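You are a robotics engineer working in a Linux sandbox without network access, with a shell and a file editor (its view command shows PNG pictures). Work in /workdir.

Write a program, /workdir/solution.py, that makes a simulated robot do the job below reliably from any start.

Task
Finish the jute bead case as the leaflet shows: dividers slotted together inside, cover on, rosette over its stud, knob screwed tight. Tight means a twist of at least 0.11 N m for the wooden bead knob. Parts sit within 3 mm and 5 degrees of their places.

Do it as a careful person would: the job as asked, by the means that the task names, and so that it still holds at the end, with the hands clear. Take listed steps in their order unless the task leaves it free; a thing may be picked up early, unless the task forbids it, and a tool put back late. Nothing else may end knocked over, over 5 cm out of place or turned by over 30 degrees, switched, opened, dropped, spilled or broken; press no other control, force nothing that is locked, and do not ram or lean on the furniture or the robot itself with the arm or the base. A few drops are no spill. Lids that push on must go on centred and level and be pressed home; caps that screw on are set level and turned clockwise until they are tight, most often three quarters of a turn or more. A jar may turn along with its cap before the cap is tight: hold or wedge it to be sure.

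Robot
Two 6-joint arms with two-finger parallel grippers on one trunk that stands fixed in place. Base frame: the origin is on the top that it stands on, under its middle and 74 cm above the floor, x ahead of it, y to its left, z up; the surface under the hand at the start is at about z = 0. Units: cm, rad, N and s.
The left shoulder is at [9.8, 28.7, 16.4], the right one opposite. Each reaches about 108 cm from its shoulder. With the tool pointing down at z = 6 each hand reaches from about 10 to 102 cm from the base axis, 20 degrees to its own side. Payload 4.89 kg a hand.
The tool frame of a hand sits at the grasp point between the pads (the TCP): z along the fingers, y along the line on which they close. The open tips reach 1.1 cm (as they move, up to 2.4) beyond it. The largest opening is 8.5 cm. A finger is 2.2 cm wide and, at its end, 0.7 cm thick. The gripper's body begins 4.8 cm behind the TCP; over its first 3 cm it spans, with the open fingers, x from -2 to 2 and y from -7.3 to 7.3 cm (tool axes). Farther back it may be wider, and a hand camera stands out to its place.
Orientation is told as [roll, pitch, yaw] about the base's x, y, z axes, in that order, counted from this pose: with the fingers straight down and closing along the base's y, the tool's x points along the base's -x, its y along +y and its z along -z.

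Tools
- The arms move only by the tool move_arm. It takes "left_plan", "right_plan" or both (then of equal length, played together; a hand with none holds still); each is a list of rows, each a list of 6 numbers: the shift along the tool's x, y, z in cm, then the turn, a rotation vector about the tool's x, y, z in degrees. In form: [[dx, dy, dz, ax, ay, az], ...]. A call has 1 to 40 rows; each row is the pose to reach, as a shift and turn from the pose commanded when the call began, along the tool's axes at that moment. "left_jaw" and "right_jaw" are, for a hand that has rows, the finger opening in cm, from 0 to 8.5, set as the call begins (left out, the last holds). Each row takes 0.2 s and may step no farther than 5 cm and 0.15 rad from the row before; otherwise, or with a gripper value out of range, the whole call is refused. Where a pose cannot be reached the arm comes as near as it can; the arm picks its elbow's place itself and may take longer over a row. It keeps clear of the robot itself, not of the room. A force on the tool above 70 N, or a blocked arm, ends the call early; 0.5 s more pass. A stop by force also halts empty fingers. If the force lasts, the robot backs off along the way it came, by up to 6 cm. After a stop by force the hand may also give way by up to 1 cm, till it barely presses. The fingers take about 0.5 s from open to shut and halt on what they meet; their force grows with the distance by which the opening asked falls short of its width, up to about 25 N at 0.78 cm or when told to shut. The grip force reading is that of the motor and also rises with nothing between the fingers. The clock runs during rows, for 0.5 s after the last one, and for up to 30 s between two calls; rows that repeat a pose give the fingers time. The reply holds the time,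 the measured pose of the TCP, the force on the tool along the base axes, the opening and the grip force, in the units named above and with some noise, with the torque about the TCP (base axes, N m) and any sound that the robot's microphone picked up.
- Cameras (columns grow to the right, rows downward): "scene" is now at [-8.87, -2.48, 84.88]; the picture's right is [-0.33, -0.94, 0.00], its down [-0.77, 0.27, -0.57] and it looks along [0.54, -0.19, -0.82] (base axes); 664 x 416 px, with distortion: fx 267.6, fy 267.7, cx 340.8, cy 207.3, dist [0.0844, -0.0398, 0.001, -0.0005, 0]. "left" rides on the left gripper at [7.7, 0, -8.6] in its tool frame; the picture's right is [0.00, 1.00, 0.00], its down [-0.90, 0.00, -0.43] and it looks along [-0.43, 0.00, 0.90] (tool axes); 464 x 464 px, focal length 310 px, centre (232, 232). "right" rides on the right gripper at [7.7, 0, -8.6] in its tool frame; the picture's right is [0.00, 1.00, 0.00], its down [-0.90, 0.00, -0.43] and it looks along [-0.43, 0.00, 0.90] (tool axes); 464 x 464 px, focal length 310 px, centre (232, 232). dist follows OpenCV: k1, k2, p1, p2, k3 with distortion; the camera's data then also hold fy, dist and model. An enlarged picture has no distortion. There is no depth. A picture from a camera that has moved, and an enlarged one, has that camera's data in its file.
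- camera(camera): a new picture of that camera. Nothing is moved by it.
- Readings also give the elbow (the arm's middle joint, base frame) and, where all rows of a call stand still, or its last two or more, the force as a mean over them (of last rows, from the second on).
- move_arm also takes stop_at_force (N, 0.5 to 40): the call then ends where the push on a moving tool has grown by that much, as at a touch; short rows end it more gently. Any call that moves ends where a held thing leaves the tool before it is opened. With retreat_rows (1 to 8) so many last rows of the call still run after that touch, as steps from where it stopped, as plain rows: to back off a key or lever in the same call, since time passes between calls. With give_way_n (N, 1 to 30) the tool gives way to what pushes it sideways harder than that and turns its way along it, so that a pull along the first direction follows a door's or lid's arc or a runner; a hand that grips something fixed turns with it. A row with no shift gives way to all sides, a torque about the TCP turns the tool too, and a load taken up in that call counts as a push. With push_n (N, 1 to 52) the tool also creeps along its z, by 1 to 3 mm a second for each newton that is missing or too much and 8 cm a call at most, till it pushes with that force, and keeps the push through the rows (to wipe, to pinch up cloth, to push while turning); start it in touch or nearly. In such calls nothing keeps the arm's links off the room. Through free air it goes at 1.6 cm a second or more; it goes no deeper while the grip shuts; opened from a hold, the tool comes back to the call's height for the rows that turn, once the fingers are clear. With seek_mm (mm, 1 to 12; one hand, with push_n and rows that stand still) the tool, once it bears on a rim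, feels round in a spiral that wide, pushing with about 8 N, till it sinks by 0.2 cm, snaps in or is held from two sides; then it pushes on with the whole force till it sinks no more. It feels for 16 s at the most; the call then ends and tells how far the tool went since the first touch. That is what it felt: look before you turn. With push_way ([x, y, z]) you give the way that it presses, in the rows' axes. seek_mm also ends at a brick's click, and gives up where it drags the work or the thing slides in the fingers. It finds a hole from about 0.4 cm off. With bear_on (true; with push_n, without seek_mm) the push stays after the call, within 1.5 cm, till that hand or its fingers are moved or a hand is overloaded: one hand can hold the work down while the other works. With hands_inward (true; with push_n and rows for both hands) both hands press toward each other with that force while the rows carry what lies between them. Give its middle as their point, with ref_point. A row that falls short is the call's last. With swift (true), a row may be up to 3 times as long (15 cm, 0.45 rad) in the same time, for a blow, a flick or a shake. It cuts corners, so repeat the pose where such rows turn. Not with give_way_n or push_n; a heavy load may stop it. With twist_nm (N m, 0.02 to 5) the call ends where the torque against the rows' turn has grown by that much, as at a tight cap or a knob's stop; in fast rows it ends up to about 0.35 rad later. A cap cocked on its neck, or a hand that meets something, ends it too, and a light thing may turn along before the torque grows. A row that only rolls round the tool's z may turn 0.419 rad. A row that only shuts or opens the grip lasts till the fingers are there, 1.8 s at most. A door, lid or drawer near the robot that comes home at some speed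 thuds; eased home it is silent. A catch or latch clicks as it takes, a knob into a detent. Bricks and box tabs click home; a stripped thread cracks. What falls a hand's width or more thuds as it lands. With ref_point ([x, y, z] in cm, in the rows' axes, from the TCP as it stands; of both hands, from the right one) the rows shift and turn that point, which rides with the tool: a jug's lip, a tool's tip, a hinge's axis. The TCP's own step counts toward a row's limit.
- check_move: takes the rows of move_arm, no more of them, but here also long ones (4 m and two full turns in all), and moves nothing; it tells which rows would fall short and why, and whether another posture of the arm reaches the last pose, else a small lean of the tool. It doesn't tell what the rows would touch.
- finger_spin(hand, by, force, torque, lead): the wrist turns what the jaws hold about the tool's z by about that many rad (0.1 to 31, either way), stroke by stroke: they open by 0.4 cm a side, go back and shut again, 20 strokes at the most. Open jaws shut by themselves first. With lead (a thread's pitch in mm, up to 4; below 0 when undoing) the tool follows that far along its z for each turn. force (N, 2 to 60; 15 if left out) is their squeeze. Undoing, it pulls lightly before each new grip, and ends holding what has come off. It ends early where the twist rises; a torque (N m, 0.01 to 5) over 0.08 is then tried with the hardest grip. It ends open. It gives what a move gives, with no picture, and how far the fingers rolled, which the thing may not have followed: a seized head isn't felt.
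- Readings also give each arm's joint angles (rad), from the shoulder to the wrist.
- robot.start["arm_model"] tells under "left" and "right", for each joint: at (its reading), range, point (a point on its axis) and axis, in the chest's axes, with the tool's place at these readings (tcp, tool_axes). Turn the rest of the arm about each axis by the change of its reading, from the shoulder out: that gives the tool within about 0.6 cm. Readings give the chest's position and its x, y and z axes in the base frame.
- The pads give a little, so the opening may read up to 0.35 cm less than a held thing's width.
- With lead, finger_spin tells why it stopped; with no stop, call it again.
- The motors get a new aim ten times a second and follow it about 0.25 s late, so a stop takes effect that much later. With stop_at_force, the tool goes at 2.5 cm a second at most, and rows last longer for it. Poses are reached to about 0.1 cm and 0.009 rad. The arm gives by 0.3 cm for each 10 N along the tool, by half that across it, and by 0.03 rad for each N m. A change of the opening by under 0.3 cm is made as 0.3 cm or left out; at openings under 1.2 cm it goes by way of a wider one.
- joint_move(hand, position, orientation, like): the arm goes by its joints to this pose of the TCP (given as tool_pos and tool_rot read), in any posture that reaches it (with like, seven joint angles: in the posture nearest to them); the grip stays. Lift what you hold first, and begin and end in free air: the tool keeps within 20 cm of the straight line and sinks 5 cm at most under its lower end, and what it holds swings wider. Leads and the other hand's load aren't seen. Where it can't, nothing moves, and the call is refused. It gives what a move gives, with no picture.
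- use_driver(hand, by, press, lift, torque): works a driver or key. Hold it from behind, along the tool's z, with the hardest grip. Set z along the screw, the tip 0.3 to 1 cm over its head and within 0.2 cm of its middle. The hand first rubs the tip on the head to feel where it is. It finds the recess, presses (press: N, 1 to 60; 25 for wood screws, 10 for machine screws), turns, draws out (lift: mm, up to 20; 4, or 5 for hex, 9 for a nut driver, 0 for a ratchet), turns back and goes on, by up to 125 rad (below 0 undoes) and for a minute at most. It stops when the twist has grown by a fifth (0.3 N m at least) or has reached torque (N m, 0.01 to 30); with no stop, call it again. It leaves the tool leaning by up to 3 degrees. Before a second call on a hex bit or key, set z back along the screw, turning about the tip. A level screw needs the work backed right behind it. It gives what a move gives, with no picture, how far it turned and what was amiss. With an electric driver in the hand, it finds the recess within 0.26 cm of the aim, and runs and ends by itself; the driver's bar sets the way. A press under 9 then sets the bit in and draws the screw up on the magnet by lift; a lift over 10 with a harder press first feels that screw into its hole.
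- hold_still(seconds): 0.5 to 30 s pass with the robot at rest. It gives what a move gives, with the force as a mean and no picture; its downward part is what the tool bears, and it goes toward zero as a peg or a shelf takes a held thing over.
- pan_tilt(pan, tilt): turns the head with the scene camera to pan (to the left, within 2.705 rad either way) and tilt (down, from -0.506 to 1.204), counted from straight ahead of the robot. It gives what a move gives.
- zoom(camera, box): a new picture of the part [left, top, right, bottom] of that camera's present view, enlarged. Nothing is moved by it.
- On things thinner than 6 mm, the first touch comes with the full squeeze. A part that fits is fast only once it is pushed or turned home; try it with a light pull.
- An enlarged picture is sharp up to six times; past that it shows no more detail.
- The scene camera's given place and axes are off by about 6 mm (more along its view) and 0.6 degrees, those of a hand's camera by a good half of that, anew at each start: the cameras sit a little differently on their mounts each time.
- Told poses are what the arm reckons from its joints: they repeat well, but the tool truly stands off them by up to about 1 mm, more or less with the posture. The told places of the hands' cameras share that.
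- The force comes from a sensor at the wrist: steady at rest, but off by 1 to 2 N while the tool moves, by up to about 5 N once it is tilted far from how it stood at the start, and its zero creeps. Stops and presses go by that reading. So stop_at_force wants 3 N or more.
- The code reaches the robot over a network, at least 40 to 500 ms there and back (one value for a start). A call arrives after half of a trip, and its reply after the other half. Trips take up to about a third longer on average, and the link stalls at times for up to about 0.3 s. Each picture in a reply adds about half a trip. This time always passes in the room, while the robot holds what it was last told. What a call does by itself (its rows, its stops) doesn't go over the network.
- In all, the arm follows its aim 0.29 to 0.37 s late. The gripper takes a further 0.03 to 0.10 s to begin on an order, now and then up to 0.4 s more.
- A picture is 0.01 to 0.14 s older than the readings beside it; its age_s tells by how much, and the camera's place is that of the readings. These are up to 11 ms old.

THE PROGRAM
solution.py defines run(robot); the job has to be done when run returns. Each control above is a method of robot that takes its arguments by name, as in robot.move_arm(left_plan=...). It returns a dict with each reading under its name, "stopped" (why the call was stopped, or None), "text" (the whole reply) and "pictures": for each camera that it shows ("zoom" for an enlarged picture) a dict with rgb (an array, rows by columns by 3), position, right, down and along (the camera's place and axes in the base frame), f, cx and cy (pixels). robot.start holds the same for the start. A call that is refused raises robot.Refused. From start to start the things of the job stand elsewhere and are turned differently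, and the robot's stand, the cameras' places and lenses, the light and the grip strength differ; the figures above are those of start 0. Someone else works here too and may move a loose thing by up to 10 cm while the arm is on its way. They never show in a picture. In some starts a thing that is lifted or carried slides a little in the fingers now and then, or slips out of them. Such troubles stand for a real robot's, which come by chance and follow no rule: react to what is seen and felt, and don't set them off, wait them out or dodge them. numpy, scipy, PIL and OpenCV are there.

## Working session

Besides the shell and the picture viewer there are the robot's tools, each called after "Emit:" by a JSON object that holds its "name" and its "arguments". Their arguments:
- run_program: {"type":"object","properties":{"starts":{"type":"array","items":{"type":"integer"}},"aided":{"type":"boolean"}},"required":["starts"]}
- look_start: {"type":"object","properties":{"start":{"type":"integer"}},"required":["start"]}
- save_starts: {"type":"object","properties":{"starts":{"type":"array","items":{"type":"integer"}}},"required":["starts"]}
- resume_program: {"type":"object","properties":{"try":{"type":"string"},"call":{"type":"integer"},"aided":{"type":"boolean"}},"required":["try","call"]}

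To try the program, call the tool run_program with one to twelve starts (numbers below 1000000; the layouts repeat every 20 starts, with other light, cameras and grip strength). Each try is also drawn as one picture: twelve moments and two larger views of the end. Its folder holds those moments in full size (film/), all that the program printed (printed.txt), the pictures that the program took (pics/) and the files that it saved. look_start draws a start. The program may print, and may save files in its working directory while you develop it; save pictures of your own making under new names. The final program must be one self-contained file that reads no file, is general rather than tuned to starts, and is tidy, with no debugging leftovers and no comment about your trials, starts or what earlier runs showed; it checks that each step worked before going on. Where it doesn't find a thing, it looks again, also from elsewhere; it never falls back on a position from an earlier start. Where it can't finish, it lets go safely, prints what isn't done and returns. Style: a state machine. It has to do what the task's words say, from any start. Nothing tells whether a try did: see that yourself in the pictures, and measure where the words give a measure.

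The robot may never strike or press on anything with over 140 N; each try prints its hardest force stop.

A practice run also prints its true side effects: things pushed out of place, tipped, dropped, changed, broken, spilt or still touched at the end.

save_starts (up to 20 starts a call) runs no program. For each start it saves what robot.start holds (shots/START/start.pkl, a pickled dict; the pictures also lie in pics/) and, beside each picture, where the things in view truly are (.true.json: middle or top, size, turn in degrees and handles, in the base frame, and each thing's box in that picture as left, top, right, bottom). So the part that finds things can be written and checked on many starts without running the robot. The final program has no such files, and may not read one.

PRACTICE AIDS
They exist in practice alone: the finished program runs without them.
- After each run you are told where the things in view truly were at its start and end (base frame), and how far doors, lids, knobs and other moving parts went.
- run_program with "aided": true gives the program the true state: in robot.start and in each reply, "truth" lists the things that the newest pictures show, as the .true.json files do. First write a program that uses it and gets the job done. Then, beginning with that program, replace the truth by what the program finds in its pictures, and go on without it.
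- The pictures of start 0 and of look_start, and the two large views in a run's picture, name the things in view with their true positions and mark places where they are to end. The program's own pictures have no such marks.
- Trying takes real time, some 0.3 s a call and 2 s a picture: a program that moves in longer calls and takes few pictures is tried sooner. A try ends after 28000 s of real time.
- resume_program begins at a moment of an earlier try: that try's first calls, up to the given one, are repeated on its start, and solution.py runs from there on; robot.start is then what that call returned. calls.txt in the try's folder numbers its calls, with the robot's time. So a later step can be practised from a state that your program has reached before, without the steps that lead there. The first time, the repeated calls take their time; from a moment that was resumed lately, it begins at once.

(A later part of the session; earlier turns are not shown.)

```bash
cd /workdir && wc -l dev/src/* && cat dev/src/00* dev/src/10* dev/src/20* 2>/dev/null
```

```text
  127 dev/src/10_geometry.py
  378 dev/src/20_vision.py
  244 dev/src/30_parts.py
  198 dev/src/40_arm.py
  194 dev/src/50_cell.py
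  169 dev/src/60_search.py
  510 dev/src/70_job.py
 1820 total
"""Finish the jute bead case: dividers, cover, rosette and knob, in the leaflet's order.

Parts are found by fitting edge models to the hand cameras' pictures. A state machine takes
each part through find, grasp, carry, align, insert and check, and goes back to an earlier
state whenever a picture or a reading shows that a step has not worked.

Lengths are in cm. A pose is a 4 x 4 matrix; a box is the matrix that maps the cube
[-1, 1]^3 onto it. Most functions take stacks of them.
"""
import itertools
from collections import Counter
from contextlib import suppress
from dataclasses import dataclass, replace

import cv2
import numpy as np
from numpy.linalg import inv, norm
from scipy.ndimage import map_coordinates
from scipy.optimize import least_squares
from scipy.spatial.transform import Rotation

X, Y, Z = np.eye(3)
CUBE = np.array(list(itertools.product((-1.0, 1.0), repeat=3)))


# ------------------------------------------------------------------------------- geometry

def unit(v):
    return v / np.maximum(norm(v, axis=-1, keepdims=True), 1e-9)


def frame(position=(0, 0, 0), axes=np.eye(3)):
    position, axes = np.asarray(position, float), np.asarray(axes, float)
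    pose = np.zeros(np.broadcast_shapes(position.shape[:-1], axes.shape[:-2]) + (4, 4))
    pose[..., :3, :3], pose[..., :3, 3], pose[..., 3, 3] = axes, position, 1
    return pose


def shift(x=0.0, y=0.0, z=0.0):
    return frame(np.stack(np.broadcast_arrays(x, y, z), -1))


def rotation(vector):
    matrices = Rotation.from_rotvec(np.reshape(vector, (-1, 3))).as_matrix()
    return matrices.reshape(np.shape(vector)[:-1] + (3, 3))


def turn(axis, degrees):
    return frame(axes=rotation(np.multiply.outer(np.radians(degrees), axis)))


def from_step(step):
    """The pose that a shift and a rotation vector lead to."""
    return frame(step[..., :3], rotation(step[..., 3:]))


def to_step(pose):
    vector = Rotation.from_matrix(pose[..., :3, :3].reshape(-1, 3, 3)).as_rotvec()
    return np.concatenate([pose[..., :3, 3], vector.reshape(pose.shape[:-2] + (3,))], -1)


def swing(a, b):
    """The rotation vector that turns direction a into direction b the short way."""
    axis = np.cross(a, b)
    angle = np.arctan2(norm(axis, axis=-1), np.sum(a * b, -1))
    return unit(axis + 1e-8 * X) * angle[..., None]


def spun_level(pose):
    """The pose turned about its own z until its y lies level."""
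    return pose @ turn(Z, np.degrees(np.arctan2(pose[2, 1], pose[2, 0])))


def degrees_between(a, b):
    return np.degrees(np.arccos(np.clip(np.sum(unit(a) * unit(b), -1), -1, 1)))


def carry(pose, points):
    return points @ np.swapaxes(pose[..., :3, :3], -1, -2) + pose[..., None, :3, 3]


def combos(*ranges):
    return np.array(list(itertools.product(*ranges)), float).T


def box(x, y, z):
    limits = np.sort(np.array([x, y, z], float))
    return frame(limits.mean(1), np.diag(np.diff(limits)[:, 0] / 2))


def beam(a, b, radius):
    """A box round the link from a to b."""
    along = unit(b - a)
    side = unit(np.cross(along, Z + 1e-3 * X))
    half = norm(b - a, axis=-1, keepdims=True) / 2 + radius
    axes = np.stack([along * half, side * radius, np.cross(along, side) * radius], -1)
    return frame((a + b) / 2, axes)


def clearance(movers, obstacles, horizon=2.0):
    """The least gap between each set of boxes (N, K) and the obstacles (J) or (N, J)."""
    def bounds(boxes):
        return boxes[..., :3, 3], np.abs(boxes[..., :3, :3]).sum(-1)

    obstacles = np.broadcast_to(obstacles, (len(movers),) + obstacles.shape[-3:])
    (mid_a, half_a), (mid_b, half_b) = bounds(movers[:, :, None]), bounds(obstacles[:, None])
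    n, k, j = np.nonzero((np.abs(mid_a - mid_b) < half_a + half_b + horizon).all(-1))
    a, b = np.swapaxes(movers[n, k, :3, :3], 1, 2), np.swapaxes(obstacles[n, j, :3, :3], 1, 2)
    crossed = np.cross(a[:, :, None], b[:, None]).reshape(-1, 9, 3)
    axes = unit(np.concatenate([a, b, crossed], 1))
    apart = np.abs(axes @ (movers[n, k, :3, 3:] - obstacles[n, j, :3, 3:]))[..., 0]
    reach = np.abs(axes @ np.swapaxes(np.concatenate([a, b], 1), 1, 2)).sum(-1)
    gaps = np.where(norm(axes, axis=-1) > 0.5, apart - reach, -np.inf).max(1, initial=-np.inf)
    least = np.full(len(movers), horizon, float)
    np.minimum.at(least, n, gaps)
    return least


def ray_depth(origin, rays, solid):
    """How many ray lengths from the origin each ray meets the box; inf where it misses."""
    back = inv(solid)
    start, rays = origin @ back[:3, :3].T + back[:3, 3], rays @ back[:3, :3].T
    rays = np.where(np.abs(rays) < 1e-9, 1e-9, rays)
    middle, half = -start / rays, 1 / np.abs(rays)
    near, far = (middle - half).max(-1), (middle + half).min(-1)
    return np.where((near < far) & (near > 0), near, np.inf)


# --------------------------------------------------------------------------------- vision

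@dataclass(eq=False)
class Shape:
    """What can be seen of a thing, and the room that it takes.

    A row of edges holds a point, the edge's direction, the normals of the two faces that
    meet there, 1 where the edge shows only as part of the outline, and how the colour inside
    that outline differs from the one outside, if that is known.
    """
    edges: np.ndarray
    boxes: np.ndarray
    shading: float = 1.0  # how much a change of brightness counts beside a change of colour
    roughness: float = 0.04  # how closely a found edge has to lie to one of these
    clarity: float = 0.6  # the share of the edges that a good picture shows
    sides: tuple = ()  # the long straight edges, as (a frame with x along it, its length)
    colour: tuple = ()  # its least and greatest hue in degrees, and its least saturation
    skin: np.ndarray = None  # points that have this colour, in rows like those of the edges

    def thinned(self, count):
        return replace(self, edges=self.edges[::max(1, len(self.edges) // count)])

    def landmarks(self, pose):
        """A few points spread evenly over the shape."""
        points = self.edges[:, :3]
        picked = [points[norm(points, axis=1).argmax()]]
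        while len(picked) < 12:
            picked.append(points[norm(points[:, None] - picked, axis=-1).min(1).argmax()])
        return carry(pose, np.array(picked))

    @property
    def radius(self):
        return norm(self.edges[:, :3], axis=1).max()

    def showing(self, eyes):
        """Which edges face each of these eyes, given in the shape's own frame."""
        points, first, second = self.edges[:, :3], self.edges[:, 6:9], self.edges[:, 9:12]
        a = eyes @ first.T > np.sum(points * first, 1)
        b = eyes @ second.T > np.sum(points * second, 1)
        return np.where(self.edges[:, 12] > 0, a ^ b, a | b)


def edge_rows(points, direction, first, second, outline=False):
    columns = np.broadcast_arrays(points, direction, first, second)
    return np.hstack([*columns, np.tile([outline, 0, 0, 0], (len(points), 1))])


def tinted(rows, bright=0, red=0, yellow=0):
    return np.hstack([rows[:, :13], np.tile([bright, red, yellow], (len(rows), 1))])


def line(a, b, first, second, spacing=0.5, outline=False):
    a, b = np.asarray(a, float), np.asarray(b, float)
    count = max(2, round(norm(b - a) / spacing))
    points = a + np.outer((np.arange(count) + 0.5) / count, b - a)
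    return edge_rows(points, unit(b - a), first, second, outline)


def rectangle(length, width, z, corner, first=(0, 1), second=(0, 1), outline=False):
    """Four sides without their corners; the faces' normals are given as (outward, upward)."""
    rows = []
    for out, along, far, half in ((X, Y, length, width), (Y, X, width, length)):
        for side in (out, -out):
            middle, span = side * far / 2 + Z * z, along * (half / 2 - corner)
            rows.append(line(middle - span, middle + span, side * first[0] + Z * first[1],
                             side * second[0] + Z * second[1], 0.7, outline))
    return np.vstack(rows)


def piping(length, width, z, radius):
    """The outlines of a round cord that runs along a rectangle."""
    before, out, after = (turn(Z, np.arange(-45, 226, 30) + d)[:, :2, 0] for d in (-15, 0, 15))
    return np.vstack([rectangle(length + 2 * x, width + 2 * x, z + up, 0.6, a, b, True)
                      for (x, up), a, b in zip(radius * out, before, after)])


def ring(radius, z, first=(0, 1), second=(0, 1), outline=False, count=32):
    """A circle round the z axis, with the faces' normals given as for a rectangle."""
    out = turn(Z, np.arange(count) * 360 / count)[:, :3, 0]
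    return edge_rows(out * radius + Z * z, np.cross(Z, out), out * first[0] + Z * first[1],
                     out * second[0] + Z * second[1], outline)


def lathe(profile, spacing=0.2, count=32):
    """The outline of a turned body, whose profile runs from the bottom to the top."""
    profile = np.array(profile, float)
    normals = unit(np.diff(profile, axis=0)[:, ::-1] * (1, -1))
    rows = [ring(*corner, before, after, True, count)
            for corner, before, after in zip(profile[1:], normals, normals[1:]) if corner[0]]
    for low, high, normal in zip(profile, profile[1:], normals):
        if abs(normal[1]) < 0.95:
            for angle in np.arange(count) * 360 / count:
                before, out, after = turn(Z, angle + np.arange(-1, 2) * 180 / count)[:, :3, 0]
                rows.append(line(out * low[0] + Z * low[1], out * high[0] + Z * high[1],
                                 before * normal[0] + Z * normal[1],
                                 after * normal[0] + Z * normal[1], spacing, True))
    return np.vstack(rows)


class EdgeMap:
    """A picture's edges, with the nearest one for every pixel and direction."""
    BINS = 12

    def __init__(self, colours, shading):
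        image = cv2.GaussianBlur(colours * np.float32([shading, 1, 1]), (0, 0), 1.0)
        gx, gy = cv2.Sobel(image, -1, 1, 0) / 8, cv2.Sobel(image, -1, 0, 1) / 8
        xx, xy, yy = (gx * gx).sum(2), (gx * gy).sum(2), (gy * gy).sum(2)
        angle = np.arctan2(2 * xy, xx - yy) / 2
        strength = np.sqrt((xx + yy + np.hypot(xx - yy, 2 * xy)) / 2)
        floor = np.clip(2.5 * np.percentile(strength, 25), 0.006, 0.03)
        dx, dy = (np.int16(np.minimum(strength / floor, 100) * 100 * f(angle))
                  for f in (np.cos, np.sin))
        v, u = np.nonzero(cv2.Canny(dx, dy, 100, 220, L2gradient=True))
        self.angle = angle[v, u]
        across = np.stack([np.cos(self.angle), np.sin(self.angle)], 1)
        pixels = np.stack([u, v], 1)
        a, b, c = (sample(strength, pixels + k * across) for k in (-1, 0, 1))
        peak = np.clip((a - c) / np.minimum(2 * (a - 2 * b + c), -1e-9), -0.7, 0.7)
        self.points = np.vstack([pixels + across * peak[:, None], [1e4, 1e4]])
        self.weight = np.append(b / (b + 1.5 * floor), 0)
        slopes = np.stack([gx[v, u], gy[v, u]], -1) / np.float32([shading, 1, 1])[:, None]
        self.slopes = np.concatenate([slopes, np.zeros((1, 3, 2))])
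        self.nearest = np.empty((self.BINS,) + angle.shape, np.int32)
        self.clutter = np.empty((self.BINS,) + angle.shape, np.float32)
        self.pixels, self.bins = (v, u), []
        for k in range(self.BINS):
            chosen = np.flatnonzero(np.abs(np.cos(self.angle - k * np.pi / self.BINS)) > 0.955)
            empty = np.ones(angle.shape, np.uint8)
            empty[v[chosen], u[chosen]] = 0
            _, labels = cv2.distanceTransformWithLabels(empty, cv2.DIST_L2, 5,
                                                        labelType=cv2.DIST_LABEL_PIXEL)
            self.nearest[k] = np.append(-1, chosen)[labels]
            self.clutter[k] = cv2.blur(np.float32(1 - empty), (21, 21))
            self.bins.append(chosen)

    def segments(self, shortest=20):
        """The ends of the straight runs of edges."""
        found = [np.zeros((0, 2, 2))]
        for k, chosen in enumerate(self.bins):
            where = tuple(index[chosen] for index in self.pixels)
            mask = np.zeros(self.nearest.shape[1:], np.uint8)
            mask[where] = 1
            labels = cv2.connectedComponents(cv2.dilate(mask, np.ones((2, 2), np.uint8)))[1][where]
            for label in np.flatnonzero(np.bincount(labels) >= shortest):
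                points = self.points[chosen[labels == label]]
                middle = points.mean(0)
                along, across = np.linalg.eigh(np.cov(points.T))[1].T[::-1]
                reach = (points - middle) @ along
                bearing = np.arctan2(across[1], across[0]) - k * np.pi / self.BINS
                if np.std((points - middle) @ across) < 2 and abs(np.cos(bearing)) > 0.985:
                    found.append([middle + np.outer([reach.min(), reach.max()], along)])
        return np.concatenate(found)


def sample(image, pixels):
    """The image's values at these fractional pixels."""
    return map_coordinates(image, pixels.T[::-1], order=1, mode="nearest")


class Shot:
    """A picture with its camera's pose."""

    def __init__(self, picture, mount=np.eye(4), cast=0.0, screens=np.zeros((0, 4, 4))):
        axes = np.stack([picture[name] for name in ("right", "down", "along")], 1)
        self.told = frame(picture["position"], Rotation.from_matrix(axes).as_matrix())
        self.camera = self.told @ mount
        self.f, self.centre = picture["f"], np.array([picture["cx"], picture["cy"]]) - 0.5
        self.rgb = np.asarray(picture["rgb"])
        self.size = np.array(self.rgb.shape[1::-1])
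        red, green, blue = np.log(self.rgb.astype(np.float32) + 24).transpose(2, 0, 1)
        self.colours = np.dstack([(red + green + blue) / 3, 2 * (red - green),
                                  (red + green) / 2 - blue]) - np.float32(cast)
        self.screens, self.maps = screens, {}
        self.squeeze = np.eye(4)  # how a hand deforms the part that is looked for
        self.depth = np.full(self.size[::-1] // 2 + 1, np.inf)

    @property
    def eye(self):
        return self.camera[:3, 3]

    def edge_map(self, shading):
        if shading not in self.maps:
            self.maps[shading] = EdgeMap(self.colours, shading)
        return self.maps[shading]

    def unlike(self, colour):
        """Which pixels are plainly not of this colour."""
        if colour not in self.maps:
            _, red, yellow = cv2.GaussianBlur(self.colours, (0, 0), 1.5).transpose(2, 0, 1)
            hue, (low, high, least) = np.degrees(np.arctan2(yellow, red)), colour
            alike = (low < hue) & (hue < high) & (np.hypot(red, yellow) > least)
            self.maps[colour] = ~alike & (30 < self.rgb.max(2)) & (self.rgb.max(2) < 235)
        return self.maps[colour]

    def stains(self, shape, poses):
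        """For each pose: how many points of the skin show in a wrong colour, and how many show."""
        poses = self.squeeze @ poses
        points = carry(poses, shape.skin[:, :3])
        normals = shape.skin[:, 6:9] @ np.swapaxes(poses[:, :3, :3], 1, 2)
        showing = (np.sum(unit(self.eye - points) * normals, -1) > 0.3) & self.sees(points)
        u, v = np.rint(self.project(points)[0] * showing[..., None]).astype(int).T
        return (self.unlike(shape.colour)[v, u].T & showing).sum(1), showing.sum(1)

    def project(self, points):
        local = (points - self.eye) @ self.camera[:3, :3]
        depth = np.maximum(local[..., 2], 1e-3)
        return local[..., :2] / depth[..., None] * self.f + self.centre, depth

    def rays(self, pixels):
        flat = (pixels - self.centre) / self.f
        return np.concatenate([flat, np.ones_like(flat[..., :1])], -1) @ self.camera[:3, :3].T

    def expect(self, boxes):
        """Note how far each line of sight runs before it meets a known thing or an arm."""
        height, width = self.depth.shape
        rays = self.rays(2.0 * np.dstack(np.meshgrid(np.arange(width), np.arange(height))))
        depth = np.full((height, width), 500, np.float32)
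        for solid in np.concatenate([boxes, self.screens]):
            pixels, ahead = self.project(carry(solid, CUBE))
            if ahead.max() < 0.5:
                continue
            if ahead.min() < 0.5:
                pixels = np.array([(0, 0), self.size])
            low = np.clip(pixels.min(0) / 2, 0, (width, height)).astype(int)
            high = np.clip(pixels.max(0) / 2 + 2, 0, (width, height)).astype(int)
            part = np.s_[low[1]:high[1], low[0]:high[0]]
            depth[part] = np.minimum(depth[part], ray_depth(self.eye, rays[part], solid))
        self.depth = cv2.erode(depth, np.ones((3, 3), np.uint8))
        return self

    def sees(self, points):
        pixels, depth = self.project(points)
        inside = ((pixels > 2) & (pixels < self.size - 3)).all(-1)
        u, v = np.moveaxis(np.where(inside[..., None], pixels / 2 + 0.5, 0).astype(int), -1, 0)
        return inside & (depth < self.depth[v, u] + 0.5)

    def match(self, shape, poses, blur):
        """Pair the edges that would show at each pose with the nearest ones in the picture.

        Gives, for each pair: the pose's index, the edge's point, the direction across it,
        the gap that way in cm, how well it is matched, and how well it would be by chance.
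        """
        poses = self.squeeze @ poses
        n, s = np.nonzero(shape.showing((inv(poses) @ self.camera[:, 3])[:, :3]))
        axes = poses[n, :3, :3]
        points = np.einsum("kij,kj->ki", axes, shape.edges[s, :3]) + poses[n, :3, 3]
        seen = self.sees(points)
        n, points, axes, rows = n[seen], points[seen], axes[seen], shape.edges[s[seen]]
        direction = unit(np.einsum("kij,kj->ki", axes, rows[:, 3:6]))
        across = np.cross(unit(points - self.eye), direction)
        length = norm(across, axis=1)
        across = unit(across)
        pixels, depth = self.project(points)
        normal = unit(across @ self.camera[:3, :2])
        edges = self.edge_map(shape.shading)
        k = np.rint(np.arctan2(normal[:, 1], normal[:, 0]) / np.pi * edges.BINS).astype(int)
        where = (k % edges.BINS, *np.rint(pixels.T[::-1]).astype(int))
        nearest = edges.nearest[where]
        offset = edges.points[nearest] - pixels
        gap = np.sum(offset * normal, 1)
        slack = np.maximum(blur * self.f / depth, 0.8)
        miss = gap ** 2 + np.maximum(np.sum(offset ** 2, 1) - gap ** 2 - 1, 0) / 4
        quality = edges.weight[nearest] / (1 + miss / slack ** 2 / 2) ** 2
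        if rows[:, 13:].any():
            outward = np.where(rows[:, 12:13] > 0, rows[:, 6:9] + rows[:, 9:12],
                               np.cross(rows[:, 3:6], rows[:, 6:9]))
            outward = np.einsum("kij,kj,ki->k", axes, outward, across)
            change = np.einsum("kc,kcd,kd->k", rows[:, 13:], edges.slopes[nearest], normal)
            quality[outward * change > 0] = 0
        chance = 0.7 * (1 - np.exp(-2 * slack * edges.clutter[where]))
        return (n, carry(inv(self.squeeze), points), across @ self.squeeze[:3, :3],
                gap * depth / self.f, quality * length, chance * length, length)


@dataclass
class Fit:
    pose: np.ndarray
    score: float
    found: np.ndarray  # edge points, in each shot
    expected: np.ndarray
    stained: float  # the share of the skin that has a wrong colour
    information: np.ndarray
    clarity: float

    @property
    def support(self):
        """The share of the edges that are found; about 1 where the pose is the true one."""
        return self.found.sum() / max(self.expected.sum(), 15) / self.clarity

    @property
    def seen(self):
        """Enough of the edges are found, and neither a shot nor the colour speaks against it."""
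        return (self.support > 0.62 and self.stained < 0.4
                and np.all(self.found + 3 > 0.45 * self.clarity * self.expected))


def evidence(shape, shots, poses, blur):
    """For each shot and pose: the score, the edges found and expected, and the stains."""
    totals = np.zeros((5, len(shots), len(poses)))
    for (i, shot), start in itertools.product(enumerate(shots), range(0, len(poses), 1000)):
        some = np.s_[start:start + 1000]
        n, *_, quality, chance, length = shot.match(shape, poses[some], blur)
        for total, value in zip(totals, (quality - chance / 2 - 0.15 * length, quality, length)):
            total[i] += np.bincount(n + start, value, len(poses))
        if shape.colour:
            totals[3:, i, some] = shot.stains(shape, poses[some])
    totals[0] -= 0.7 * totals[3]
    return totals


def scores(shape, shots, poses, blur):
    return evidence(shape, shots, poses, blur)[0].sum(0)


def leeway(shifts, degrees, axes=np.eye(3)):
    """How far a pose may lie from a guess, along and about these axes of the base frame."""
    spread = np.concatenate([np.broadcast_to(shifts, 3), np.radians(np.broadcast_to(degrees, 3))])
    return np.kron(np.eye(2), axes) * spread


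def nudged(poses, steps):
    """The poses shifted, and turned about their own origins, along the base frame's axes."""
    return frame(poses[..., :3, 3] + steps[..., :3], rotation(steps[..., 3:]) @ poses[..., :3, :3])


def difference(poses, others):
    """The steps that nudge the poses onto the others."""
    return to_step(frame(others[..., :3, 3] - poses[..., :3, 3],
                         others[..., :3, :3] @ np.swapaxes(poses[..., :3, :3], -1, -2)))


def settle(shape, shots, poses, anchors, play, blur):
    """One Gauss-Newton step for each pose, tied to its anchor by the leeway."""
    stiffness = np.zeros((len(poses), 6, 6))
    pull = np.zeros((len(poses), 6))
    for shot in shots:
        n, points, across, gap, quality, _, _ = shot.match(shape, poses, blur)
        rows = np.hstack([across, np.cross(points - poses[n, :3, 3], across)])
        weighted = rows * (quality / (2 * blur + 0.05) ** 2)[:, None]
        limits = np.searchsorted(n, range(len(poses) + 1))
        for i, (low, high) in enumerate(zip(limits, limits[1:])):
            stiffness[i] += weighted[low:high].T @ rows[low:high]
            pull[i] += weighted[low:high].T @ gap[low:high]
    prior = inv(play @ play.T)
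    pull += difference(poses, anchors) @ prior
    return nudged(poses, np.linalg.solve(stiffness + prior, pull[..., None])[..., 0]), stiffness


def best_fits(shape, shots, seeds, play, blur, keep=40, anchor=None):
    """Fit the shape from the most promising seeds; the best fit comes first."""
    if not len(seeds):
        return []
    poses = seeds[np.argsort(-scores(shape, shots, seeds, blur))[:keep]]
    anchors = poses if anchor is None else anchor
    for blur in np.repeat(np.geomspace(blur, shape.roughness, 4), 3):
        poses, stiffness = settle(shape, shots, poses, anchors, play, blur)
    score, found, expected, stains, skin = evidence(shape, shots, poses, shape.roughness)
    fits = map(Fit, poses, score.sum(0), found.T, expected.T, stains.sum(0) / (skin.sum(0) + 4),
               stiffness, itertools.repeat(shape.clarity))
    return sorted(fits, key=lambda fit: -fit.score)


def scatter(poses, play, count):
    """Poses strewn about the given ones, most of them close by."""
    steps = np.random.default_rng(0).normal(size=(count, 6)) * np.linspace(0, 1.2, count)[:, None]
    return nudged(np.reshape(poses, (-1, 1, 4, 4)), steps @ play.T).reshape(-1, 4, 4)


def fit_near(shape, shots, guess, play, tries=600):
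    """The best fit within about the leeway of the guess."""
    blur = np.clip(0.2 * norm(play[:3], 2), 0.07, 0.25)
    best = best_fits(shape, shots, scatter(guess, play, tries), play, blur, 24, guess)[0]
    for trust in (0.003, 0.02):
        doubt = np.linalg.cholesky(inv(trust * best.information + inv(play @ play.T)))
        again = best_fits(shape, shots, scatter(best.pose, doubt, tries // 2), play, 0.07, 16, guess)
        best = max(best, again[0], key=lambda fit: fit.score)
    return best
```

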